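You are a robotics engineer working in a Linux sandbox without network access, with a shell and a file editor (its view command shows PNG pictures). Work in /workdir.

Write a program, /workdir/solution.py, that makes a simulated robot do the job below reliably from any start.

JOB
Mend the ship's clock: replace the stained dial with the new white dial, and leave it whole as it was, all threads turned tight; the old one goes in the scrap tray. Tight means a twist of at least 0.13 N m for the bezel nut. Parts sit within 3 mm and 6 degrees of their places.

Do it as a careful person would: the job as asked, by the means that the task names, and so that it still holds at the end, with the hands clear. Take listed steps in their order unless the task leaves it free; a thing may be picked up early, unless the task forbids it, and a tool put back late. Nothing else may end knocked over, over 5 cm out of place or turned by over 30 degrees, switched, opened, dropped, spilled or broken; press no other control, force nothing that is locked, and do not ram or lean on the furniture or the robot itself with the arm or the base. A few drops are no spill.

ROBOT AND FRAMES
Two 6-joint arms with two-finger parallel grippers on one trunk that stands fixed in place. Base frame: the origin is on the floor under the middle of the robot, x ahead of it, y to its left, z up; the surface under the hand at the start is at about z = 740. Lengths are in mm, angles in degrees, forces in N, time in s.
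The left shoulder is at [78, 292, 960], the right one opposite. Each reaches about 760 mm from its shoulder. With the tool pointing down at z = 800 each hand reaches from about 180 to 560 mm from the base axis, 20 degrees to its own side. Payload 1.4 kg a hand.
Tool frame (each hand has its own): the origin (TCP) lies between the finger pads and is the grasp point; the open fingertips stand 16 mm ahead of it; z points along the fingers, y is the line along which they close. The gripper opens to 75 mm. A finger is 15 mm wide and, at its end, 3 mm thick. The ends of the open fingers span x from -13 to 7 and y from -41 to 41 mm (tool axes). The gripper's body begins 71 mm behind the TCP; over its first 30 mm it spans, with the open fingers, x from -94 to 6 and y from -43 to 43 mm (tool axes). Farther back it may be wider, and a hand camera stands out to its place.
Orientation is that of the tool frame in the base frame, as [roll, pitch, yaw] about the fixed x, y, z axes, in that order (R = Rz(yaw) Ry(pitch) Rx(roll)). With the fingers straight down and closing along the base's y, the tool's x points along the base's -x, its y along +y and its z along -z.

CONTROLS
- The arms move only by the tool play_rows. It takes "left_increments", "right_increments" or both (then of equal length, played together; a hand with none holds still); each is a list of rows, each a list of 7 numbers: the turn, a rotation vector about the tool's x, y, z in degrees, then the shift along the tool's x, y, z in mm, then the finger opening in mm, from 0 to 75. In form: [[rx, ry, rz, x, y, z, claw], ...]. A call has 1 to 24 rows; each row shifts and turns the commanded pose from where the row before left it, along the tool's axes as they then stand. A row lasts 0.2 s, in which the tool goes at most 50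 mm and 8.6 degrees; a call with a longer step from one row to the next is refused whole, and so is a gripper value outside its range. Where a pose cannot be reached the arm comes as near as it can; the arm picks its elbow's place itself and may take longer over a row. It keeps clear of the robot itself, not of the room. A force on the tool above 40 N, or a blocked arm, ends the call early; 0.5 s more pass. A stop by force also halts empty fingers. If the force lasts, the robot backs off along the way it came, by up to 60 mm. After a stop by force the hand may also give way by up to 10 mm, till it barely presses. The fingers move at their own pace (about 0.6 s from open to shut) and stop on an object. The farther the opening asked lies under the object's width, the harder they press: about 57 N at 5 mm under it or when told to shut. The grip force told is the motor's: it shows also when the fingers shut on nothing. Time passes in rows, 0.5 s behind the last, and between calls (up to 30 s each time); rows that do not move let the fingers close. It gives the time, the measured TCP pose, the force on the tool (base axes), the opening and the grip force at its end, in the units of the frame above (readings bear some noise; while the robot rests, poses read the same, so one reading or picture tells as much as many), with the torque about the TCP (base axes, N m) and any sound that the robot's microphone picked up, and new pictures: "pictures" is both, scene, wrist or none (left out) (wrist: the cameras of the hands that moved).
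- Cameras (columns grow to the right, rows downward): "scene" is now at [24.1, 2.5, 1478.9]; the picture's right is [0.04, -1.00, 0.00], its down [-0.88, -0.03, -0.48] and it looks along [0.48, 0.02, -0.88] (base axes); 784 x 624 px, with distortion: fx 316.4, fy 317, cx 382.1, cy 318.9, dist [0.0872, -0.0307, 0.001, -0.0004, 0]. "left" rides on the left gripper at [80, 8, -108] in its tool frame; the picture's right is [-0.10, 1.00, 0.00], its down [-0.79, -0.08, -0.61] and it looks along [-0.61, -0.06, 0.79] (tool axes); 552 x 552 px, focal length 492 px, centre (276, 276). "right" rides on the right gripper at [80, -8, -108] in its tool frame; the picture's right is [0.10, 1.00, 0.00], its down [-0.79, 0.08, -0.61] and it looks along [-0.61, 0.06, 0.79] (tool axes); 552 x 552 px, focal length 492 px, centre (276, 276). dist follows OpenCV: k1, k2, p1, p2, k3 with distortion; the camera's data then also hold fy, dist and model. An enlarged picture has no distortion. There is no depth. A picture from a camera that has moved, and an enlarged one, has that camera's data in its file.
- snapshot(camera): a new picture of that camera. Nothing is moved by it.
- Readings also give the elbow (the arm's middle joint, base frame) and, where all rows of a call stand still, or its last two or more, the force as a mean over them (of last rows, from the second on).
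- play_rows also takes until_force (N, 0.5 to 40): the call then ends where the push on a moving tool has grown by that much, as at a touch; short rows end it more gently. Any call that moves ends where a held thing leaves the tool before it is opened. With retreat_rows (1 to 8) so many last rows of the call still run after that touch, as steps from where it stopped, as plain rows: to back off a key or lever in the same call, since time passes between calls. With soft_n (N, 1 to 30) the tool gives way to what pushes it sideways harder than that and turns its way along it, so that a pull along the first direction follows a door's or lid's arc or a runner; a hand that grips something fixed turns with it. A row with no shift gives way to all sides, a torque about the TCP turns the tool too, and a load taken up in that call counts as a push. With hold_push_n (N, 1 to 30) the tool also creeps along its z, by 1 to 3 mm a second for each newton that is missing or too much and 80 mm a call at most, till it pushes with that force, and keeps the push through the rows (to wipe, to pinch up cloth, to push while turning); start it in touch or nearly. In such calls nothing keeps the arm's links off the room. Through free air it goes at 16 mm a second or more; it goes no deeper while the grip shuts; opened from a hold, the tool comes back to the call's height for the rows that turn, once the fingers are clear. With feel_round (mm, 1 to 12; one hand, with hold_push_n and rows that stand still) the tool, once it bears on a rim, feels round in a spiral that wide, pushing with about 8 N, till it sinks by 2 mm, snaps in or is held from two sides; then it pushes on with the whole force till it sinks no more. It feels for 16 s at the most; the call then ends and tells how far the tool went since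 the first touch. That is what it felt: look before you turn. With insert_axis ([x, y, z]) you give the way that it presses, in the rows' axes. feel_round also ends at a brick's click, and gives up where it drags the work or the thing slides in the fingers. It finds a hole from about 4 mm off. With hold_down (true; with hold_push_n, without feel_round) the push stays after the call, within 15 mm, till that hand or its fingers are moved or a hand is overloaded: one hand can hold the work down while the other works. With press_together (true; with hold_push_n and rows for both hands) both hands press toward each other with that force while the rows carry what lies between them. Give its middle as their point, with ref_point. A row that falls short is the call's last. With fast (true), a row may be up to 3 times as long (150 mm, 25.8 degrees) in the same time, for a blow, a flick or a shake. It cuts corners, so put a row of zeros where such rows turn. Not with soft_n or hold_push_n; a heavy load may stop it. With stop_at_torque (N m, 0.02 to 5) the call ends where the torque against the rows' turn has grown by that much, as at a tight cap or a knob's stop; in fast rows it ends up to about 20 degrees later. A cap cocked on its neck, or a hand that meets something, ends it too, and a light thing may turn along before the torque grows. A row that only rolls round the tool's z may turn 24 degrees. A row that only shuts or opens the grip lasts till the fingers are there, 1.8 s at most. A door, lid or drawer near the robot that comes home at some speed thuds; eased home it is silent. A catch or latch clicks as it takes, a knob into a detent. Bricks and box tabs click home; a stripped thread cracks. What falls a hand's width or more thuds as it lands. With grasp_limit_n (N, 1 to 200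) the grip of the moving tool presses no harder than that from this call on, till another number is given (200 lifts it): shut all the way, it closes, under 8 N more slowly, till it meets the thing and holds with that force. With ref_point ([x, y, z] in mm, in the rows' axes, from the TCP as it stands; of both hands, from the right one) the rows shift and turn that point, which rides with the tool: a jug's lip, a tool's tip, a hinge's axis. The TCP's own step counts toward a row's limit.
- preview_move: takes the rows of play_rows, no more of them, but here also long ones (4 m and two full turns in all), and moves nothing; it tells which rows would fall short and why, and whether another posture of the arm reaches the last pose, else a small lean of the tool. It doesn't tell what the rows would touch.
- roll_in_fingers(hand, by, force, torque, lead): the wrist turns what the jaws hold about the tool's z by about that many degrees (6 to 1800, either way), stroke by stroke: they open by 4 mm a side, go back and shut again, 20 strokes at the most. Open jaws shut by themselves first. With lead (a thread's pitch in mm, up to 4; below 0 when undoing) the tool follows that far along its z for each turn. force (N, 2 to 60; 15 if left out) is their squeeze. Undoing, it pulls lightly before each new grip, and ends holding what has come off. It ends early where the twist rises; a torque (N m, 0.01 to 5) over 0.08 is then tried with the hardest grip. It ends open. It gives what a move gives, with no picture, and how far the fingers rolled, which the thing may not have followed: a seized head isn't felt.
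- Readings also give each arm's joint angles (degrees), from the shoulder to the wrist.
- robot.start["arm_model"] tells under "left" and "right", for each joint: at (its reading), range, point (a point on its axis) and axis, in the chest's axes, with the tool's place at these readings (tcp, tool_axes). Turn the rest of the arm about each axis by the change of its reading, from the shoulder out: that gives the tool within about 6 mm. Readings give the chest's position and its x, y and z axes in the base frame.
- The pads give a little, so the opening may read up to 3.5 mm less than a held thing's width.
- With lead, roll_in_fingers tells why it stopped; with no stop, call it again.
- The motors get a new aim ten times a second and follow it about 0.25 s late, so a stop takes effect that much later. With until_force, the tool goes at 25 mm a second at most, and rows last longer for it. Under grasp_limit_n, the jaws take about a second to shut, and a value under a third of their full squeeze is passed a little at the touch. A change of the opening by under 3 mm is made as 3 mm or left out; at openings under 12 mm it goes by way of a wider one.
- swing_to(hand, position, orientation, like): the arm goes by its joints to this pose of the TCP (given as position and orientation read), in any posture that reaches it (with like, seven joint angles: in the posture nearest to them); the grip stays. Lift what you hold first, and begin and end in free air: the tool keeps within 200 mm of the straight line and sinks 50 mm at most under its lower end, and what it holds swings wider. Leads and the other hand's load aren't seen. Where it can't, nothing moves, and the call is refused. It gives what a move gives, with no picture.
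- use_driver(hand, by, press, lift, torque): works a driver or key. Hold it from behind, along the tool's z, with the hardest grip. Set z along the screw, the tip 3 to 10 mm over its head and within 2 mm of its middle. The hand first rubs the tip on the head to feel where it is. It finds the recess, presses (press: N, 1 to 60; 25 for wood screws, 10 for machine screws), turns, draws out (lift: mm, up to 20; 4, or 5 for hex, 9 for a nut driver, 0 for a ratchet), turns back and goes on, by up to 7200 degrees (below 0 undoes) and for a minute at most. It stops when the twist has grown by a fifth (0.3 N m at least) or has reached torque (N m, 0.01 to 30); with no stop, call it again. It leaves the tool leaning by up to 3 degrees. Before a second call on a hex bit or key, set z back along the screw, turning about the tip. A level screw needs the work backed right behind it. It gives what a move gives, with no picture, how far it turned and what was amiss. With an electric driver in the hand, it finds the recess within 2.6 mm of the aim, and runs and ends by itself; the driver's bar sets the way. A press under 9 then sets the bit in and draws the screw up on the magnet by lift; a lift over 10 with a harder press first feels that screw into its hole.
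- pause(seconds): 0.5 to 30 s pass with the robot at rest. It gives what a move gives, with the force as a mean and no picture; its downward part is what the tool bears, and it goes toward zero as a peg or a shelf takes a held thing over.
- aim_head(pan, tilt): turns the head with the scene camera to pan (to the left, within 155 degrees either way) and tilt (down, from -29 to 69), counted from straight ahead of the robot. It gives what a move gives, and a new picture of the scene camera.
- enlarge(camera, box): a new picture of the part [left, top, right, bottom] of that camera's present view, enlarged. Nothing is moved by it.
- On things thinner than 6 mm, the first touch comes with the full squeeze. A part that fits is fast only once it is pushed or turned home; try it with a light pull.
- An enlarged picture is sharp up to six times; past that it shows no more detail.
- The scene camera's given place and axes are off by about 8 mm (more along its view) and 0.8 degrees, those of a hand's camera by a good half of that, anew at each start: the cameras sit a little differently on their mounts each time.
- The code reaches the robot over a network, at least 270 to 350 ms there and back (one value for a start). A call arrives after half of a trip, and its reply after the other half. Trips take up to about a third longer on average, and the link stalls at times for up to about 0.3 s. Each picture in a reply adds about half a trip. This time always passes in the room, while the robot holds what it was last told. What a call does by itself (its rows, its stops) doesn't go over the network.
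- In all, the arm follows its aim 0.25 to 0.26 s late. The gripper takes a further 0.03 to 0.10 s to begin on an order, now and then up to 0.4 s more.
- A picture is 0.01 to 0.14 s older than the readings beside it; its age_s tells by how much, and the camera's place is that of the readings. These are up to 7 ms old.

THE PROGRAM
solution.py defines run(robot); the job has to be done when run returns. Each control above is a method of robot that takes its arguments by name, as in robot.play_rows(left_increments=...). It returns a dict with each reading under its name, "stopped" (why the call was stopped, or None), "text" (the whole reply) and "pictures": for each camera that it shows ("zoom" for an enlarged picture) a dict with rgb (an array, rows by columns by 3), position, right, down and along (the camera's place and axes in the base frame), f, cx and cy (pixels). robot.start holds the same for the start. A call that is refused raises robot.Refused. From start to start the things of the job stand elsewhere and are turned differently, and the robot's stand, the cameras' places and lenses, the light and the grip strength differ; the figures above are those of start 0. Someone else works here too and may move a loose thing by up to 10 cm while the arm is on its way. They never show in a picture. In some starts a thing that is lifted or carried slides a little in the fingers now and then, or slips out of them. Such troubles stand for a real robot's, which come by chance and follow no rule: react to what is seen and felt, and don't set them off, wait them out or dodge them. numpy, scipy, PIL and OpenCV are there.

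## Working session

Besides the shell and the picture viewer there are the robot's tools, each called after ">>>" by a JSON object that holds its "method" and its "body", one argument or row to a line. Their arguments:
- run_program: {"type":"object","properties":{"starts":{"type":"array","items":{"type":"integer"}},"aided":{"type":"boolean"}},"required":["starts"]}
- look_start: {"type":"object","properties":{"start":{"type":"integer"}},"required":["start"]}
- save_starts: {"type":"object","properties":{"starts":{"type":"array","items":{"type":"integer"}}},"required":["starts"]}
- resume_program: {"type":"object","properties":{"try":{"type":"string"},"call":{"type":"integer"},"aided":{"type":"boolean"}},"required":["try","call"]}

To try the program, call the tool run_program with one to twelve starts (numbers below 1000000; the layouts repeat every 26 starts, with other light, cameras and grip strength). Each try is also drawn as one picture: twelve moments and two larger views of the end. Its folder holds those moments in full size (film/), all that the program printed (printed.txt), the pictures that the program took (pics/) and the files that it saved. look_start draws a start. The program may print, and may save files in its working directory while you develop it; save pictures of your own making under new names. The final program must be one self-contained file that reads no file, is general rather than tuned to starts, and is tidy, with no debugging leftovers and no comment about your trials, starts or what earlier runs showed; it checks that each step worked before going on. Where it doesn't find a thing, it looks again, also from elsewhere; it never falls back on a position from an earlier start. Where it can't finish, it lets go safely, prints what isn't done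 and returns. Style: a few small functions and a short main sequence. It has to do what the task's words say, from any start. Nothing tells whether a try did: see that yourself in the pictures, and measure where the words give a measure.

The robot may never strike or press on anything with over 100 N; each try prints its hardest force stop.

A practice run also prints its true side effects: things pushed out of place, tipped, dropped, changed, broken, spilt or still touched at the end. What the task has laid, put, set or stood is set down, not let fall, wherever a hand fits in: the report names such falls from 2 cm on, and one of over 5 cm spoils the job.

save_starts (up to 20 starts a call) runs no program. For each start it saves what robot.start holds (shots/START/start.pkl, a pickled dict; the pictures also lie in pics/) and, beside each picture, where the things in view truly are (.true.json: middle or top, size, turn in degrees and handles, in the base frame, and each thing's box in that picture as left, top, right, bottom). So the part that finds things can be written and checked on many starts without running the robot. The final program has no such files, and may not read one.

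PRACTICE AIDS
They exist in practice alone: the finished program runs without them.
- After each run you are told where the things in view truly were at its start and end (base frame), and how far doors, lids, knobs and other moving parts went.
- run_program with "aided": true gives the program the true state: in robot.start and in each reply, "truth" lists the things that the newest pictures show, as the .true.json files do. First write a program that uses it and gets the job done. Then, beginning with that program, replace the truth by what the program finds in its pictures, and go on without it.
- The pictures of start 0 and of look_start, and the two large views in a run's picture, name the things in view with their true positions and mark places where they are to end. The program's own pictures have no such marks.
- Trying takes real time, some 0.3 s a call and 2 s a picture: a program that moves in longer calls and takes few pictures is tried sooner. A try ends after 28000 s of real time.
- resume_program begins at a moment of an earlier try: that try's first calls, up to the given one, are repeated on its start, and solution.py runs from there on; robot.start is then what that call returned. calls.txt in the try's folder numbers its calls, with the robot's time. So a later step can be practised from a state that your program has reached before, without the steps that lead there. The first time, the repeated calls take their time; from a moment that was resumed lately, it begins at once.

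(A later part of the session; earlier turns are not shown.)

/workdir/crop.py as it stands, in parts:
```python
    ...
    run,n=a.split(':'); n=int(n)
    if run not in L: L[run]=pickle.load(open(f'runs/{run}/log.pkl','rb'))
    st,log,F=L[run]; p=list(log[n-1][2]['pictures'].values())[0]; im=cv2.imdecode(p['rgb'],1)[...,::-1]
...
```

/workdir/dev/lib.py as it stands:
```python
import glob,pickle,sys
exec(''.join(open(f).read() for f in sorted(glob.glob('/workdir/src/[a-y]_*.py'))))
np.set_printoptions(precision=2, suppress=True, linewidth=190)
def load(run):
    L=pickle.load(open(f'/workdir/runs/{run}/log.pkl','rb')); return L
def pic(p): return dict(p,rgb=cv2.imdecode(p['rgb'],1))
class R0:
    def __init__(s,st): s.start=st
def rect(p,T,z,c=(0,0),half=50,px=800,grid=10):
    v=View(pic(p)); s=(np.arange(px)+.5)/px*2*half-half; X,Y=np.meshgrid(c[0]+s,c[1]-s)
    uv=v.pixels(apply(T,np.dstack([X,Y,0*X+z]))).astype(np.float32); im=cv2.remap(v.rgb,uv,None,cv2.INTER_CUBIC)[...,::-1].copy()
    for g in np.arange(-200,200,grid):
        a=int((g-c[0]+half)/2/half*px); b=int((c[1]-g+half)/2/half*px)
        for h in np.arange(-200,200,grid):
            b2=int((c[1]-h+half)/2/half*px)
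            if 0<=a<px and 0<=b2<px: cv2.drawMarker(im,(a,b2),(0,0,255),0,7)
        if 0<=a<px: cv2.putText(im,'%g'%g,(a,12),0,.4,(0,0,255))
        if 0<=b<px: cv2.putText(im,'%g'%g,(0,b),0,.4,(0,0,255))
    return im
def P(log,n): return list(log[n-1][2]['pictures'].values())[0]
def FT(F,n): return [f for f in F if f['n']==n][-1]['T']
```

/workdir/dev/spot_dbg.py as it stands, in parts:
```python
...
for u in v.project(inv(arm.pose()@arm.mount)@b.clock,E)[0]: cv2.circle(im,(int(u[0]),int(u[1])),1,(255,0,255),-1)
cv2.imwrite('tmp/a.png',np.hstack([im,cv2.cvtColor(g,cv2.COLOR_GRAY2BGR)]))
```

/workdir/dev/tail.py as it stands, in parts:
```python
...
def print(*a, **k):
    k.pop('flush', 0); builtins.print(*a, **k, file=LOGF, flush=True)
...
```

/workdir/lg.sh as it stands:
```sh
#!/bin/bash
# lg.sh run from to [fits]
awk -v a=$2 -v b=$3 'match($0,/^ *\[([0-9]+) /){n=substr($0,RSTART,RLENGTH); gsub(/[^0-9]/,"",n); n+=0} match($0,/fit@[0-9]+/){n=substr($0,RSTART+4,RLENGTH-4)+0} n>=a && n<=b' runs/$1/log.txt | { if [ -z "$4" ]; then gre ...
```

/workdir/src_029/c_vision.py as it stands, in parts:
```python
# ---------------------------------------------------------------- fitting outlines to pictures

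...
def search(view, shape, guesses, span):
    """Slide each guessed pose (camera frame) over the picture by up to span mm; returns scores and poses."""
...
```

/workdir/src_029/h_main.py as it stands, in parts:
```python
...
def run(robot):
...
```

```bash
cd /workdir && for r in 0 15 7 4 14; do echo == $r; grep -E "^[a-z_]+: |GAVE|DROPPED|SEEK" runs/029_start$r/log.txt | grep -v "on purpose" | sed -E "s/ +/ /g; s/ [0-9]+s [0-9]+r\]/]/; s/\('bezel nut', \[[0-9, -]*822\], [-0-9]*, 0\),? ?//g; s/'?bezel nut'?,? ?//g; s/\.[0-9]+//g" | cut -c1-120; done
```

```text
== 0
[54] DROPPED [365 167]
[56] SEEK [352 165 736] yaw 157 tilt 0 [([354, 167, 746], 68, 0), ]
[68] DROPPED [398 23]
[76] SEEK [380. 34 807] yaw -176 tilt 1 ASTRAY [([382, 36, 814], 44, 0), ]
[96] SEEK [333 -41 744] yaw -153 tilt 0 [([334, -39, 746], 71, 0), ]
[109] DROPPED [364 -15]
[112] SEEK [373 -7 742] yaw -146 tilt 0 [([373, -5, 746], 78, 0), ]
[125] DROPPED [420 -26]
[139] SEEK [240 -86 749] yaw -138 tilt 90 ASTRAY [([237, -85, 750], -136, 90), ]
[156] SEEK [318 -35 748] yaw -136 tilt 90 ASTRAY [([312, -31, 750], -136, 90), ]
[173] SEEK [316 -37 744] yaw 136 tilt 0 [([317, -35, 746], 65, 0), ]
[186] DROPPED [480 97]
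[238] SEEK [671 86 752] yaw 168 tilt 90 ASTRAY [([457, 122, 746], 83, 0), ]
dropper: no grip serves for the 
[270] SEEK [671 86 752] yaw 168 tilt 90 ASTRAY [([457, 122, 746], 83, 0), ]
dropper: the is lost
[294] SEEK [671 86 752] yaw 168 tilt 90 ASTRAY [([457, 122, 746], 83, 0), ]
dropper: the is lost
[318] SEEK [671 86 752] yaw 168 tilt 90 ASTRAY [([457, 122, 746], 83, 0), ]
dropper: the is lost
[340] SEEK [626 277 741] yaw 104 tilt 51 ASTRAY [([457, 122, 746], 83, 0), ]
dropper: no grip serves for the 
[372] SEEK [691 96 750] yaw -21 tilt 85 ASTRAY [([457, 122, 746], 83, 0), ]
dropper: no grip serves for the 
[372] GAVE UP dropper has failed for the 
== 15
unscrew: the is not in the fingers
[67] SEEK [ 594 -167 746] yaw 84 tilt 53 ASTRAY [([416, -124, 750], -17, 90), ]
unscrew: no grip serves for the 
[81] SEEK [ 591 -184 748] yaw 105 tilt 50 ASTRAY [([416, -124, 750], -17, 90), ]
unscrew: no grip serves for the 
[85] SEEK [ 588 -184. 750] yaw 102 tilt 50 ASTRAY [([416, -124, 750], -17, 90), ]
unscrew: no grip serves for the 
[89] SEEK [ 591 -184 748] yaw 105 tilt 50 ASTRAY [([416, -124, 750], -17, 90), ]
unscrew: no grip serves for the 
[103] SEEK [ 593 -191 748] yaw 118 tilt 50 ASTRAY [([416, -124, 750], -17, 90), ]
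unscrew: no grip serves for the 
[111] SEEK [ 425 -130 752 ] yaw -18 tilt 90 ASTRAY [([416, -124, 750], -17, 90), ]
[129] SEEK [ 401 -103 755] yaw 2 tilt 179 ASTRAY []
[149] SEEK [344 163 745] yaw 122 tilt 59 ASTRAY [([338, 170, 750], 103, 59), ]
[166] SEEK [340 127 739] yaw 29 tilt 0 [([330, 131, 746], -9, 0), ]
[178] DROPPED [363 -84]
[187] SEEK [331 -24 817] yaw -164 tilt 91 ASTRAY [([318, -21, 817], -163, 90), ]
dropper: the is not in its place
[210] SEEK [340 -23 820] yaw -166 tilt 90 ASTRAY [([318, -21, 817], -163, 90), ]
dropper: the is not in its place
[224] SEEK [339 -24 820] yaw -165 tilt 90 ASTRAY [([318, -21, 817], -163, 90), ]
[245] SEEK [ 342 -104 758] yaw 2 tilt 179 ASTRAY []
[265] SEEK [310 155 742 ] yaw 106 tilt 51 ASTRAY [([305, 162, 749], 122, 51), ]
[282] SEEK [320 128 738] yaw 56 tilt 0 [([311, 133, 746], 76, 0), ]
== 7
[54] DROPPED [425 -91]
[63] SEEK [371 -23 807] yaw 134 tilt 0 ASTRAY [([378, -26, 814], 62, 0), ]
[82] SEEK [ 312 -154 740] yaw 59 tilt 0 [([319, -155, 746], -12, 0), ]
[94] DROPPED [330 29]
[103] SEEK [322 39 742] yaw 131 tilt 0 [([329, 36, 747], 63, 4), ]
[115] DROPPED [376 -85]
[124] SEEK [343 -42 807 ] yaw 154 tilt 0 ASTRAY [([350, -44, 814], 83, 0), ]
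[143] SEEK [ 313 -155 740] yaw 79 tilt 0 [([319, -156, 746], 9, 0), ]
[155] DROPPED [325 42 ]
[165] SEEK [263 114 746] yaw -43 tilt 53 ASTRAY [([266, 108, 749], -169, 53), ]
[183] SEEK [418 65 745] yaw -179 tilt 52 ASTRAY [([424, 66, 749], 56, 53), ]
[201] SEEK [417 72 738] yaw 57 tilt 0 [([423, 70, 746], -56, 0), ]
[213] DROPPED [286 -12]
[228] SEEK [218 -18 743] yaw 26 tilt 0 [([224, -19, 746], -121, 0), ]
dropper: a pose was out of reach
[232] SEEK [218 -17 743] yaw 26 tilt 0 [([224, -19, 746], -121, 0), ]
== 4
[54] DROPPED [215 -13]
[57] SEEK [206 -20 743] yaw 96 tilt 0 [([201, -20, 746], 25, 0), ]
dropper: no grip serves for the 
[59] SEEK [205 -20 744] yaw 96 tilt 0 [([201, -20, 746], 25, 0), ]
dropper: no grip serves for the 
[61] SEEK [205 -20 744] yaw 96 tilt 0 [([201, -20, 746], 25, 0), ]
dropper: no grip serves for the 
[63] SEEK [205 -20 744] yaw 96 tilt 0 [([201, -20, 746], 25, 0), ]
dropper: no grip serves for the 
[65] SEEK [205 -20 744] yaw 96 tilt 0 [([201, -20, 746], 25, 0), ]
dropper: no grip serves for the 
[67] SEEK [205 -20 744] yaw 96 tilt 0 [([201, -20, 746], 25, 0), ]
dropper: no grip serves for the 
[69] SEEK [205 -19 743 ] yaw 96 tilt 0 [([201, -20, 746], 25, 0), ]
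dropper: no grip serves for the 
[71] SEEK [205 -20 744] yaw 96 tilt 0 [([201, -20, 746], 25, 0), ]
dropper: no grip serves for the 
[73] SEEK [205 -20 743] yaw 96 tilt 0 [([201, -20, 746], 25, 0), ]
dropper: no grip serves for the 
[75] SEEK [205 -20 743] yaw 96 tilt 0 [([201, -20, 746], 25, 0), ]
dropper: no grip serves for the 
[77] SEEK [205 -20 743] yaw 96 tilt 0 [([201, -20, 746], 25, 0), ]
dropper: no grip serves for the 
[79] SEEK [205 -20 744] yaw 96 tilt 0 [([201, -20, 746], 25, 0), ]
dropper: no grip serves for the 
[81] SEEK [205 -20 744] yaw 96 tilt 0 [([201, -20, 746], 25, 0), ]
dropper: no grip serves for the 
[83] SEEK [206. -20 744] yaw 96 tilt 0 [([201, -20, 746], 25, 0), ]
dropper: no grip serves for the 
[85] SEEK [205 -20 744] yaw 96 tilt 0 [([201, -20, 746], 25, 0), ]
dropper: no grip serves for the 
[87] SEEK [205 -20 744] yaw 96 tilt 0 [([201, -20, 746], 25, 0), ]
dropper: no grip serves for the 
[89] SEEK [205 -20 744] yaw 96 tilt 0 [([201, -20, 746], 25, 0), ]
dropper: no grip serves for the 
[91] SEEK [205 -20 743] yaw 96 tilt 0 [([201, -20, 746], 25, 0), ]
dropper: no grip serves for the 
[93] SEEK [205 -20 743] yaw 96 tilt 0 [([201, -20, 746], 25, 0), ]
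dropper: no grip serves for the 
[95] SEEK [205 -20 743] yaw 96 tilt 0 [([201, -20, 746], 25, 0), ]
dropper: no grip serves for the 
[97] SEEK [205 -20 743] yaw 96 tilt 0 [([201, -20, 746], 25, 0), ]
dropper: no grip serves for the 
[99] SEEK [205 -19 743] yaw 96 tilt 0 [([201, -20, 746], 25, 0), ]
dropper: no grip serves for the 
[101] SEEK [205 -19 743] yaw 96 tilt 0 [([201, -20, 746], 25, 0), ]
dropper: no grip serves for the 
[103] SEEK [205 -20 743] yaw 96 tilt 0 [([201, -20, 746], 25, 0), ]
dropper: no grip serves for the 
[105] SEEK [205 -20 743] yaw 96 tilt 0 [([201, -20, 746], 25, 0), ]
dropper: no grip serves for the 
[107] SEEK [205 -20 743] yaw 96 tilt 0 [([201, -20, 746], 25, 0), ]
dropper: no grip serves for the 
[109] SEEK [205 -20 743] yaw 96 tilt 0 [([201, -20, 746], 25, 0), ]
dropper: no grip serves for the 
[111] SEEK [205 -20 744] yaw 96 tilt 0 [([201, -20, 746], 25, 0), ]
dropper: no grip serves for the 
[113] SEEK [205 -20 743] yaw 96 tilt 0 [([201, -20, 746], 25, 0), ]
dropper: no grip serves for the 
[115] SEEK [206 -20 743] yaw 96 tilt 0 [([201, -20, 746], 25, 0), ]
dropper: no grip serves for the 
[117] SEEK [206 -20 744] yaw 96 tilt 0 [([201, -20, 746], 25, 0), ]
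dropper: no grip serves for the 
[119] SEEK [206 -20 743] yaw 96 tilt 0 [([201, -20, 746], 25, 0), ]
dropper: no grip serves for the 
[121] SEEK [206. -20 744] yaw 96 tilt 0 [([201, -20, 746], 25, 0), ]
dropper: no grip serves for the 
[123] SEEK [206 -20 743] yaw 96 tilt 0 [([201, -20, 746], 25, 0), ]
dropper: no grip serves for the 
[125] SEEK [206 -20 743] yaw 96 tilt 0 [([201, -20, 746], 25, 0), ]
dropper: no grip serves for the 
[127] SEEK [206 -20 743] yaw 96 tilt 0 [([201, -20, 746], 25, 0), ]
dropper: no grip serves for the 
[129] SEEK [206 -20 743] yaw 96 tilt 0 [([201, -20, 746], 25, 0), ]
dropper: no grip serves for the 
[131] SEEK [206 -20 743] yaw 96 tilt 0 [([201, -20, 746], 25, 0), ]
dropper: no grip serves for the 
[133] SEEK [206 -20 743] yaw 96 tilt 0 [([201, -20, 746], 25, 0), ]
dropper: no grip serves for the 
[135] SEEK [206 -20 743] yaw 96 tilt 0 [([201, -20, 746], 25, 0), ]
dropper: no grip serves for the 
[137] SEEK [206 -20 743 ] yaw 96 tilt 0 [([201, -20, 746], 25, 0), ]
dropper: no grip serves for the 
[139] SEEK [206 -20 743] yaw 96 tilt 0 [([201, -20, 746], 25, 0), ]
dropper: no grip serves for the 
[166] SEEK [344 44 818] yaw 138 tilt 90 ASTRAY [([201, -20, 746], 25, 0), ]
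dropper: the is not in its place
[222] SEEK [207 -15 740 ] yaw 138 tilt 0 [([201, -20, 746], 25, 0), ]
dropper: no grip serves for the 
[225] SEEK [206 -20 744] yaw 138 tilt 0 [([201, -20, 746], 25, 0), ]
dropper: no grip serves for the 
[227] SEEK [206 -20 744] yaw 138 tilt 0 [([201, -20, 746], 25, 0), ]
dropper: no grip serves for the 
[229] SEEK [206 -20 743] yaw 138 tilt 0 [([201, -20, 746], 25, 0), ]
dropper: no grip serves for the 
[231] SEEK [206 -20 744] yaw 138 tilt 0 [([201, -20, 746], 25, 0), ]
== 14
[78] DROPPED [215. 123]
[80] SEEK [217 134 740 ] yaw -148 tilt 0 [([212, 131, 746], -62, 0)]
[92] DROPPED [215. -39]
[95] SEEK [208 -7 745] yaw 133 tilt 54 ASTRAY [([72, -107, 10], -50, 90)]
dropper: no grip serves for the 
[163] SEEK [208 -7 745] yaw 133 tilt 54 ASTRAY [([72, -107, 10], -50, 90)]
dropper: the is lost
[173] SEEK [226 -18 742] yaw 146 tilt 58 ASTRAY [([72, -107, 10], -50, 90)]
dropper: no grip serves for the 
[232] SEEK [226 -18 742] yaw 146 tilt 58 ASTRAY [([72, -107, 10], -50, 90)]
dropper: the is lost
[251] SEEK [208 -6 744] yaw 133 tilt 59 ASTRAY [([72, -107, 10], -50, 90)]
dropper: no grip serves for the 
[268] SEEK [295 -6 817] yaw 50 tilt 90 ASTRAY [([72, -107, 10], -50, 90)]
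dropper: the is not in its place
[274] GAVE UP dropper has failed for the 
```

```bash
cd /workdir && for r in 1 16 17 13; do grep -B3 -A3 -E "^unscrew: " runs/029_start$r/log.txt | grep -v -E "fit@|^unscrew" | sed -E "s/ +/ /g; s/ [0-9]+s [0-9]+r\]/]/; s/ T \[[^]]*\]//" | cut -c1-130; done; grep -E "\] visit" runs/029_start0/log.txt | awk '$1>"[186"' | sed -E "s/ +/ /g; s/ [0-9]+s [0-9]+r\]/]/" | grep -v "> 0$" | grep -v "> 0.0$" | head -20
```

```text
 [141 play_rows] stopped in row 8 (right hand): the held thing left the tool; the commanded pose is now the measured one
[141] stroke False [503.36 -22.19 88.05] -260 0.0 stopped in row 8 (right hand): the held thing left the tool; the commanded pose 
 [93 play_rows] stopped in row 4 (left hand): the held thing left the tool; the commanded pose is now the measured one
[93] stroke False [534.23 9.2 97.24] -74 0.0 stopped in row 4 (left hand): the held thing left the tool; the commanded pose is now
--
[156] approach bezel nut tip [521.22 9.45 89.39] head -88.3 z [ 0.6 -25.05] aim-read [ 1.79 0.12 -3.28] F [-2.3, 0.7, 0.0] w 30.4 
 [157 play_rows] stopped in row 6 (left hand): the held thing left the tool; the commanded pose is now the measured one
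[157] stroke False [507.01 17.43 84.97] 18 0.0 stopped in row 6 (left hand): the held thing left the tool; the commanded pose is n
[144] approach bezel nut tip [550.27 100.95 88.09] head -82.1 z [ 1.07 -18.86] aim-read [ 1.96 -1.64 -0.54] F [-7.1, 2.3, -2.2] w 
 [145 play_rows] stopped in row 8 (left hand): the held thing left the tool; the commanded pose is now the measured one
[145] stroke False [555.71 101.76 101.53] 38 0.0 stopped in row 8 (left hand): the held thing left the tool; the commanded pose is
[82] approach bezel nut tip [487.47 -13.58 89.1 ] head -42.5 z [ 12.86 -14.17] aim-read [-0.53 -0.5 -3.74] F [-3.4, -1.8, -0.5] w 
 [83 play_rows] stopped in row 8 (right hand): the held thing left the tool; the commanded pose is now the measured one
[83] stroke False [490.68 -7.95 96.01] -256 0.0 stopped in row 8 (right hand): the held thing left the tool; the commanded pose is
[56] visit bezel nut -> 0.9481236363083154
[76] visit bezel nut -> 0.7975657890132271
[96] visit bezel nut -> 0.9094709344094465
[238] visit bezel nut -> 0.584050640831099
[244] visit scrap tray -> 0.9674940355978321
[247] visit white dial -> 0.7756709448805218
[325] visit scrap tray -> 0.9738379821949257
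[328] visit white dial -> 0.7907650924126683
[340] visit bezel nut -> 0.584325325028384
[372] visit bezel nut -> 0.6441251910920616
```

```bash
cd /workdir && python - <<'EOF'
import pickle,cv2,numpy as np
def pic(run,n,sz=380,best=True):
    st,log,F=pickle.load(open(f'runs/{run}/log.pkl','rb'))
    out=[]
    for n in n:
        p=list(log[n-1][2]['pictures'].values())[0]; im=cv2.imdecode(p['rgb'],1)[...,::-1].copy(); k=sz/max(im.shape[:2]); im=cv2.resize(im,None,fx=k,fy=k,interpolation=cv2.INTER_AREA)
        fs=[f for f in F if f['n']==n]; t=run[-2:]+':%d'%n
        if fs:
            f=max(fs,key=lambda f:f['q']); t+=' q%.2f'%f['q']
            for u,o in zip((f['uv']+.5)*k-.5,f['ok']):
                if abs(u).max()<3000: cv2.circle(im,tuple(int(x*16) for x in u),10,(255,0,255) if o else (128,128,128),-1,cv2.LINE_AA,4)
        c=np.zeros((sz,sz,3),np.uint8); c[:im.shape[0],:im.shape[1]]=im; cv2.putText(c,t,(5,18),0,.55,(0,0,255),2); out.append(c)
    return out
st,log,F=pickle.load(open('runs/029_start0/log.pkl','rb'))
ns=[i+1 for i,l in enumerate(log) if 186<i<240 and l[2]['pictures']]; print(ns)
ims=pic('029_start0',ns[:6]+[238,372])+pic('029_start15',[67,187])+pic('029_start14',[95])+pic('029_start4',[166])
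cv2.imwrite('tmp/a.png',np.vstack([np.hstack(ims[i:i+4]) for i in range(0,12,4)]))
EOF
```

```text
[188, 189, 191, 192, 194, 196, 198, 200, 202, 204, 206, 208, 210, 212, 214, 216, 218, 220, 222, 224, 226, 229, 231, 233, 236, 238, 240]
```

View /workdir/tmp/a.png

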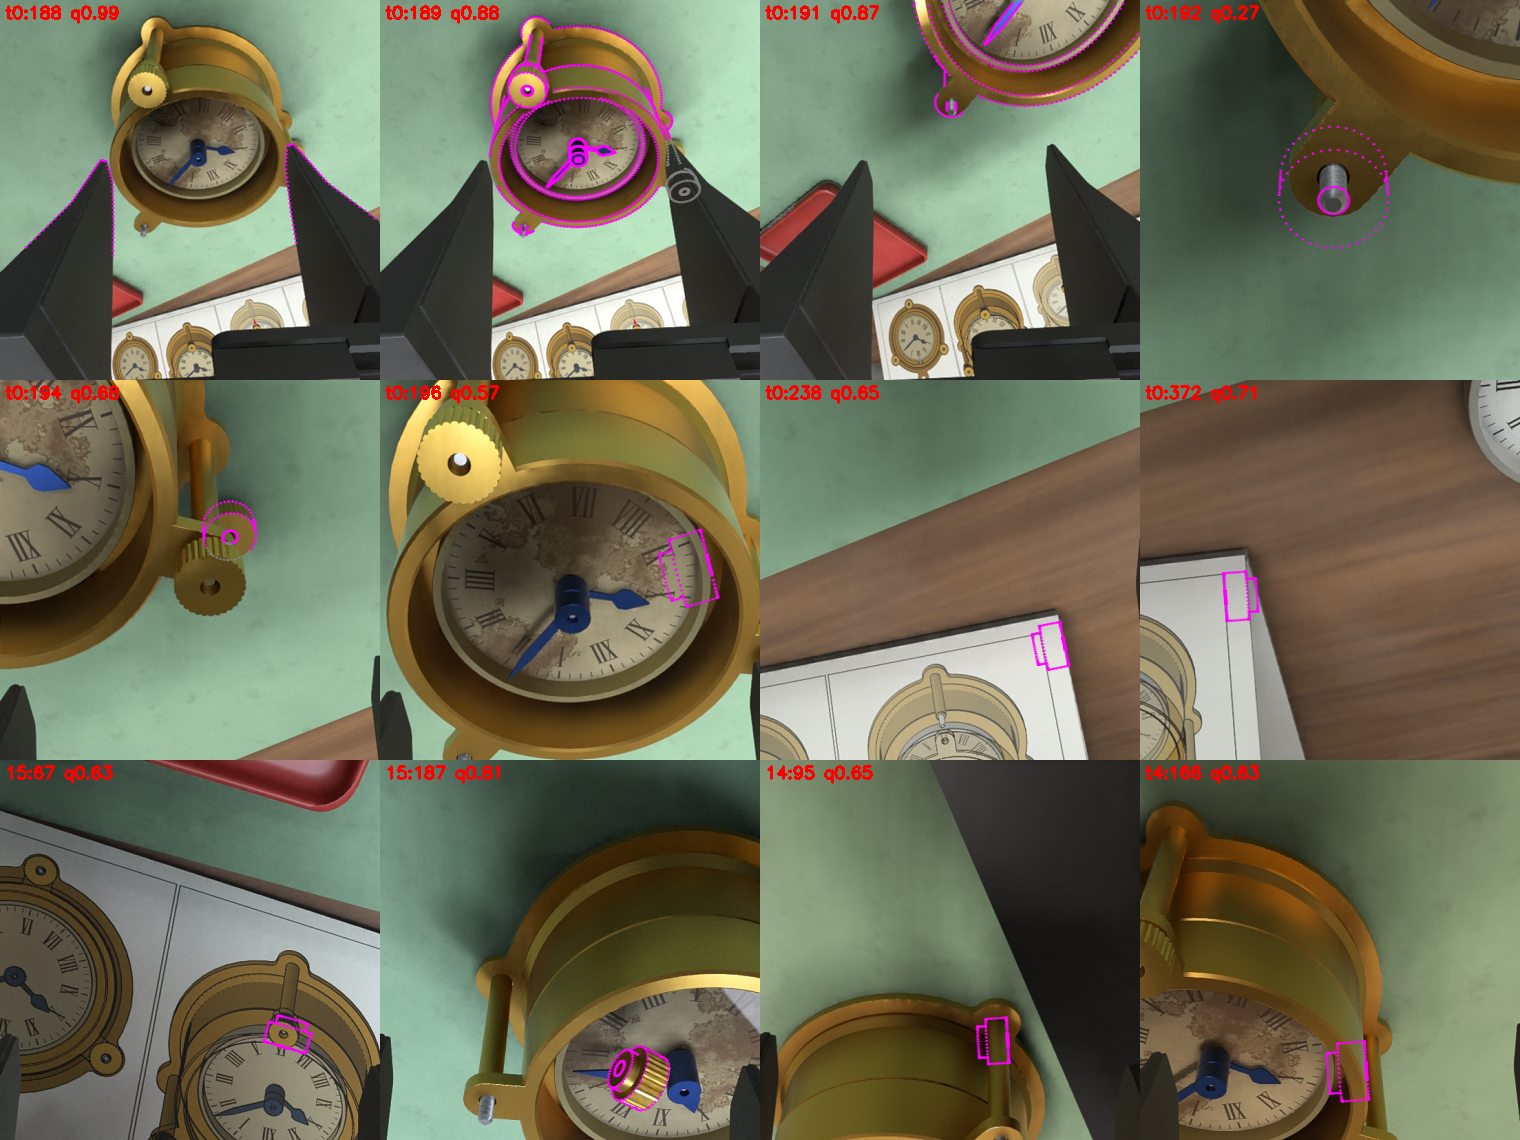

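```bash
cd /workdir && ./lg.sh 029_start0 194 194 1 | cut -c1-120; ./lg.sh 029_start15 187 226 1 | grep -v "n=[0-9]* \[[^ ]* [^ ]* [^ ]* [^ ]* [^ ]* [^ ]* [^ ]* [^ ]* " | awk '!/fit@/ || $2>"q=0.50"' | cut -c1-120 | head -30; cat dev/refit.py; python - <<'EOF'
import re,glob,numpy as np
T=[];Fa=[]
for run in sorted(glob.glob('runs/029_start*')):
    q=None
    for l in open(run+'/log.txt'):
        m=re.search(r'visit bezel nut -> (0\.\d+)',l)
        if m: q=float(m.group(1))
        m=re.search(r'SEEK bezel nut \[(.*?)\] yaw \S+ tilt (\S+) (\S*) ',l)
        if m and q:
            p=np.array(m.group(1).split(),float); ts=np.array([[float(x) for x in t.split(',')] for t in re.findall(r"nut', \[(.*?)\]",l)]).reshape(-1,3)
            d=np.linalg.norm(ts[:,:2]-p[:2],axis=1).min() if len(ts) else 0
            (T if d<25 else Fa).append('%.2f%s'%(q,'*' if int(m.group(2))>30 else '')); q=None
print(sorted(set(T))); print(sorted(Fa))
EOF
```

```text
 fit@194 q=0.68 n=103 [-0. 2.76 15.99 -0.12 -0.2 0.06]
 fit@194 q=0.45 n=145 [-124.55 -2.14 21.78 -2.5 0.53 -0.43]
 fit@194 q=0.63 n=159 [171.37 -17.46 10.01 -2.03 -0.71 0.49]
 fit@194 q=0.23 n=176 [-0. -57.73 -10.11 0.45 1. -1.95]
 fit@194 q=0.28 n=94 [0. -32.18 30.99 -1.74 0.8 -0.91]
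 fit@194 q=0.44 n=159 [-66.55 -53.23 -13.66 -4.37 0.62 10.67]
 fit@194 q=0.57 n=154 [166.33 -38.05 25.42 -2.49 1.12 -0.92]
 fit@194 q=0.22 n=111 [0. -30.34 29.43 -0.98 0.52 -1.36]
[194] visit bezel nut -> 0.0
 fit@187 q=0.58 n=158 [-138.86 -23.76 -17.42 3.65 -9.43 2.45]
 fit@187 q=0.74 n=160 [89.83 42.3 13.64 0.02 -0.57 -0.44]
 fit@187 q=0.64 n=159 [158.81 -15.14 22.07 3.1 -0.7 -0.56]
 fit@187 q=0.81 n=167 [-112.43 -4.1 20.6 0.54 -0.78 -0.23]
[187] visit bezel nut -> 0.7385083714769376
[187] SEEK bezel nut [331.79 -24.38 817.93] yaw -164 tilt 91 ASTRAY [('bezel nut', [318, -21, 817], -163, 90), ('bezel n
 fit@190 q=0.52 n=147 [-90.16 -10.09 -1.6 -0.04 -0.68 2.42]
dropper: the bezel nut is not in its place
 fit@194 q=0.99 n=108 [0.17 3.86 6.82 -0.04 0.09 0.05]
 fit@198 q=0.97 n=188 [-0.75 5.66 -5.25 6.58 -0.73 -0.54]
[198] visit scrap tray -> 0.9738398035294453
 fit@201 q=0.83 n=275 [-0.01 -0.1 -0.29 -0.28 0.44 0.02]
[201] visit white dial -> 0.8263702078408931
 fit@203 q=0.98 n=108 [0.01 3.81 6.87 -0.01 0.12 0.06]
[207] gauge bezel nut -> None tip [372.79 -48.04 141.8 ] head -48.4 z [3.35 -4.19] aim-read [0.32 -0.87 -3.92] F [-3.48,
 fit@210 q=0.63 n=160 [-54.6 52.06 29.18 1.03 3.28 -2.27]
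 fit@210 q=0.64 n=160 [-161.2 69.49 13.01 1.43 -0.28 -0.2 ]
 fit@210 q=0.53 n=136 [-0.01 7.04 10.72 3.09 0.74 0.89]
 fit@210 q=0.76 n=159 [-89.91 -2.44 3.13 5.24 0.45 0.15]
 fit@210 q=0.81 n=166 [-1.2 8.32 0.64 3.52 -0.27 -0.07]
[210] visit bezel nut -> 0.74209572779771
[210] SEEK bezel nut [340.11 -23.75 820.91] yaw -166 tilt 90 ASTRAY [('bezel nut', [318, -21, 817], -163, 90), ('bezel n
 fit@213 q=0.54 n=123 [0.83 -11.48 -7.67 -0.05 1.77 0.49]
dropper: the bezel nut is not in its place
 fit@217 q=0.99 n=108 [0.11 3.95 6.83 -0.07 0.12 0.05]
[221] gauge bezel nut -> None tip [372.03 -46.9 139.38] head -48.1 z [3.06 -4.05] aim-read [1.18 -2.03 -1.68] F [-0.01, 
 fit@224 q=0.60 n=160 [-88.54 22.29 53.18 2.37 -0.16 2.22]
 fit@224 q=0.58 n=169 [-65.49 20.73 49.02 2.32 -1.19 1.53]
 fit@224 q=0.53 n=134 [-0.01 -2.93 7.66 4.35 -0.16 1.16]
 fit@224 q=0.68 n=159 [-85.5 -9.54 3.03 2.2 0.31 0.49]
# refit: helpers to redo a fit on a logged picture
exec(open('dev/lib.py').read())
def view_of(L,n):
    st,log,F=L; v=View(pic(P(log,n))); f=[f for f in F if f['n']==n][-1]; v.free=cv2.imdecode(f['free'],0); return v,f
def refind(L,n,shape,variants,tries=3,sigma=None,span=None):
    v,f=view_of(L,n); T0=f['T0']
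    pose=lambda x: T0@flat(*x[1:4],x[0])@frame(turn=(*x[4:],0))
    return locate(v,shape,pose,f['sigma'] if sigma is None else sigma,span or f['span'],variants,tries)

def bench_at(run,L,n):
    st,log,F=L; S=pickle.load(open(f'runs/{run}/states.pkl','rb')); k=max(x for x in S if x<n); S=S[k][1]
    b=Bench(R0(st))
    for p,(p.pose,p.out) in zip((*b.parts,b.tray),S['parts']): pass
    vars(b).update(S['b'])
    for a,d in zip(b.arms,S['arms']):
        vars(a).update(d)
        for name,kw,r in log[k:n]:
            if a.side+'_increments' in kw: a.note(r)
    return b
['0.57', '0.58', '0.59', '0.60', '0.61', '0.62', '0.63', '0.66*', '0.72*', '0.74*', '0.75*', '0.80', '0.80*', '0.83', '0.84', '0.84*', '0.86*', '0.88*', '0.89', '0.90', '0.91', '0.91*', '0.94', '0.95', '0.96', '0.97', '0.98', '0.99']
['0.55*', '0.56*', '0.56*', '0.56*', '0.56*', '0.57*', '0.57*', '0.58*', '0.58*', '0.58*', '0.59*', '0.59*', '0.64*']
```

```bash
cd /workdir && python ov.py 029_start15 4 380 190 r190 213 r213 && cp tmp/a.png tmp/b.png && python ov.py 029_start4 4 380 57 r57 222 59 && python -c "
import cv2,numpy as np
cv2.imwrite('tmp/a.png',np.vstack([cv2.imread('tmp/b.png'),cv2.imread('tmp/a.png')]))"; grep -E "^[a-z_]+: |GAVE|flip|page|glazed|SEEK|visit" runs/029_start5/log.txt | sed -E "s/ +/ /g; s/ [0-9]+s [0-9]+r\]/]/; s/ aim-read.* w / w /; s/\.[0-9]+([] ])/\1/g" | cut -c1-130 | sed -n 1,60p
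```

```text
[120] DONE [('clock case', [368, -29, 783], -115, 0), ('glazed bezel', [259, 95, 756], -89, 0), ('bezel nut', [316, -140, 746], -1
[130] flip tip [298 154 132] head 60 z [-1 0] w 17 14.8
[130] [('glazed bezel', [289, 155, 797], -53, 75)]
[132] flip tip [285 110 128] head 60 z [ 0 -0] w 16 11.8
[132] [('glazed bezel', [284, 138, 797], -16, 96)]
[134] flip tip [250 44 95] head 59 z [-1 -5] w 16 11.7
[134] [('glazed bezel', [265, 105, 791], 28, 135)]
[136] flip tip [243 49 48] head 60 z [-0 -0] w 0 7.7
once: flipped on purpose
[143] visit bezel -> 0.819844291551412
[143] SEEK bezel [263 94 740] yaw -96 tilt 1 []
[145] visit bezel -> 0.8920924370761545
[147] visit bezel -> 0.8276451712219349
[168] visit bezel -> 0.9260258592286775
[170] visit bezel -> 0.8223642471407276
[191] visit bezel -> 0.9463946965559409
[193] visit bezel -> 0.839943158772486
[211] visit bezel -> 0.9511107148973656
[213] visit bezel -> 0.8465264469809954
once: stopped in row 23 (left hand): the held thing left the tool; the commanded pose is now the measured one
[229] visit scrap tray -> 0.9949676021972212
[232] visit white dial -> 0.0
[236] visit white dial -> 0.0
[238] visit white dial -> 0.0
[240] visit white dial -> 0.0
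[242] visit white dial -> 0.0
[244] visit white dial -> 0.0
[246] visit white dial -> 0.0
[248] visit white dial -> 0.0
[250] visit white dial -> 0.0
[252] visit white dial -> 0.0
[254] visit white dial -> 0.0
[256] visit white dial -> 0.0
[259] visit white dial -> 0.0
[261] visit white dial -> 0.0
[264] visit white dial -> 0.0
[266] visit white dial -> 0.0
[268] visit white dial -> 0.0
[270] visit white dial -> 0.0
[272] visit white dial -> 0.0
[274] visit white dial -> 0.0
[277] visit bezel nut -> 0.9668159977874144
[280] visit bezel nut -> 0.9672146763551247
[282] visit bezel nut -> 0.9549831820821356
[284] visit bezel -> 0.0
[288] visit bezel -> 0.7343445256682861
[288] SEEK bezel [305 205 747] yaw -104 tilt 4 [('glazed bezel', [311, 215, 763], -18, 174), ('bezel nut', [316, -140, 746], -10, 
[290] visit bezel -> 0.8223958030418388
[292] visit bezel -> 0.73362980601735
once: stopped in row 19 (left hand): the held thing left the tool; the commanded pose is now the measured one
[308] visit bezel -> 0.0
[312] visit bezel -> 0.809584912417535
[312] SEEK bezel [234 293 744] yaw -142 tilt 1 [('glazed bezel', [239, 297, 756], 104, 0), ('bezel nut', [316, -140, 746], -10, 0)
[314] visit bezel -> 0.8166612589570655
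[316] visit bezel -> 0.8694914421618727
[316] DONE [('clock case', [368, -29, 783], -115, 0), ('glazed bezel', [239, 297, 756], 104, 0), ('bezel nut', [316, -140, 746], -
[316] [('glazed bezel', [239, 297, 756], 104, 0)]
```

View /workdir/tmp/a.png

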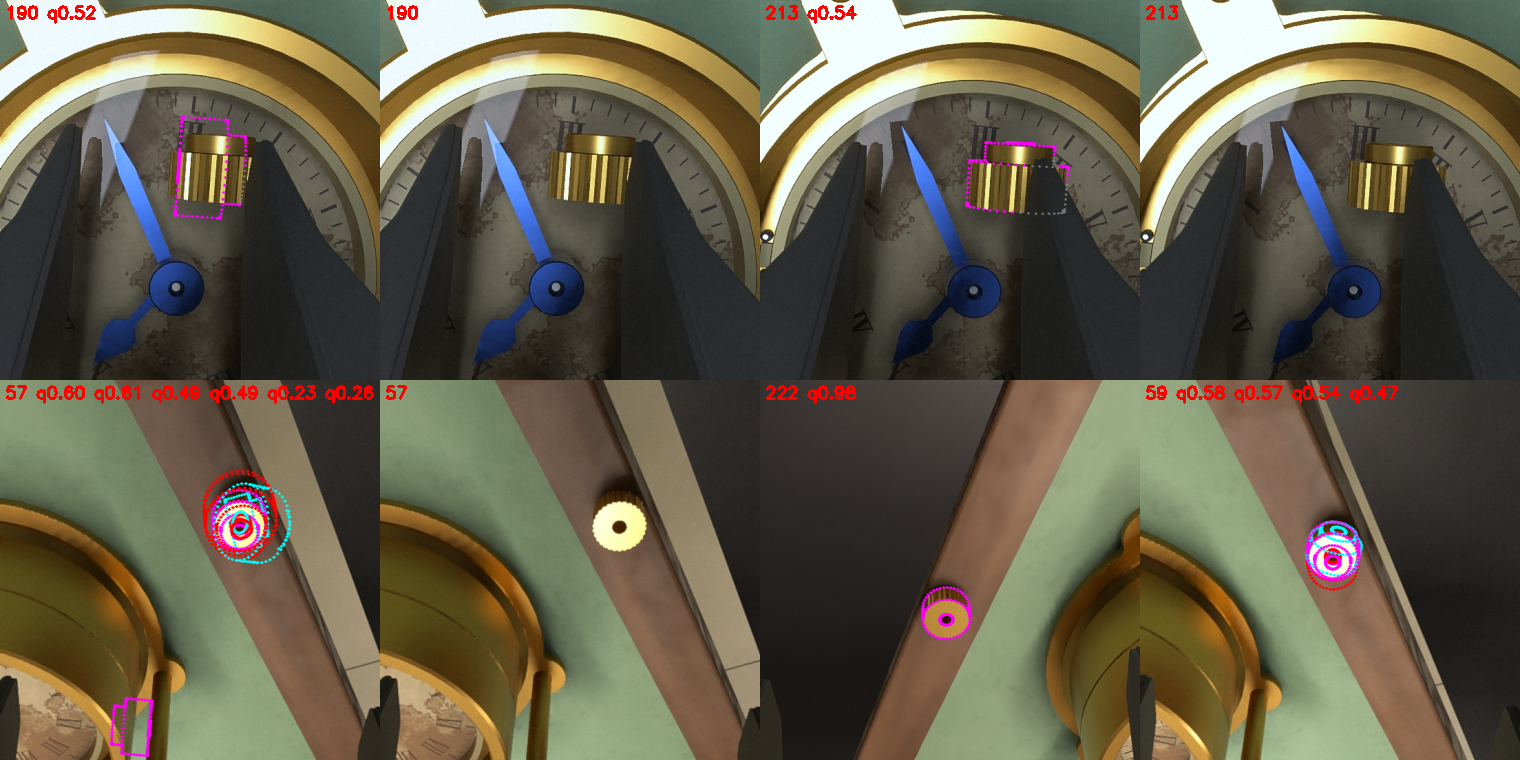

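```bash
cd /workdir && python - <<'EOF'
import pickle,numpy as np
st,log,F=pickle.load(open('runs/029_start5/log.pkl','rb'))
for n in list(range(215,228))+list(range(294,308)):
    name,k,r=log[n-1]
    if name!='play_rows': continue
    h='left' if 'left_increments' in k else 'right'
    print(n,len(k[h+'_increments']),np.round(r[h+'_position']),r[h+'_width'],r[h+'_grip_force'],np.round(r[h+'_force']),(r['stopped'] or '')[:18],[l[:60] for l in r['text'].split('\n') if l.startswith('heard')])
for n in (213,232,284,292,308,312):
    print(n,[(x['name'][:6],x['centre'],x['yaw'],x['tilt']) for x in log[n-1][2]['truth'] if x['name'][:5] in('glaze','white')])
EOF
python ov.py 029_start5 4 380 r130 r132 r134 r136 r219 r232 r284 r299
```

```text
216 5 [292. 168. 770.] 29.4 0.1 [ 0. -0.  1.]  []
218 5 [296. 166. 768.] 29.4 0.1 [-1.  0. -0.]  []
219 5 [295. 166. 760.] 29.4 0.0 [-1. -0.  1.]  []
220 5 [296. 164. 756.] 29.4 0.0 [-1.  0.  2.]  []
221 4 [296. 164. 754.] 29.4 0.5 [-1.  2.  6.]  []
222 2 [294. 164. 754.] 17.4 11.7 [0. 2. 6.]  []
223 24 [290. 149. 888.] 0.0 41.5 [0. 0. 0.] stopped in row 23  []
224 11 [283. 372. 988.] 0.0 41.2 [-1. -1. -1.]  []
225 13 [312. -68. 897.] 75.0 0.1 [-2. -2.  1.]  []
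295 5 [354. 152. 780.] 28.6 0.0 [-1.  0.  0.]  []
297 5 [358. 151. 779.] 28.6 0.0 [-1. -0.  0.]  []
298 5 [358. 150. 771.] 28.6 0.0 [-2.  2.  1.]  []
299 5 [360. 150. 768.] 28.6 0.0 [-1.  1.  0.]  []
300 4 [360. 150. 761.] 28.6 0.0 [-0.  0.  1.]  []
301 4 [360. 150. 758.] 28.6 0.1 [0. 0. 4.]  []
302 4 [360. 150. 758.] 28.6 0.0 [-2.  0.  7.]  []
303 2 [360. 149. 758.] 17.0 11.6 [-1. -0.  6.]  []
304 24 [348. 164. 892.] 17.0 10.9 [ 4. -2. -2.]  []
305 24 [278. 246. 836.] 0.0 27.4 [-1. -0.  0.] stopped in row 19  []
306 10 [277. 246. 858.] 11.0 0.1 [ 0. -1. -0.]  []
307 8 [269. 222. 894.] 74.9 0.1 [1. 0. 0.]  []
213 [('white ', [368.0, 195.0, 745.0], 9.0, 0), ('glazed', [269.0, 113.0, 756.0], -23.0, 180)]
232 [('white ', [368.0, 195.0, 745.0], 9.0, 0), ('glazed', [311.0, 215.0, 763.0], -18.0, 174)]
284 [('white ', [368.0, 195.0, 745.0], 9.0, 0), ('glazed', [311.0, 215.0, 763.0], -18.0, 174)]
292 [('white ', [368.0, 195.0, 745.0], 9.0, 0), ('glazed', [311.0, 215.0, 763.0], -18.0, 174)]
308 [('white ', [373.0, 191.0, 745.0], 9.0, 0), ('glazed', [239.0, 297.0, 756.0], 104.0, 0)]
312 [('white ', [373.0, 191.0, 745.0], 9.0, 0), ('glazed', [239.0, 297.0, 756.0], 104.0, 0)]
```

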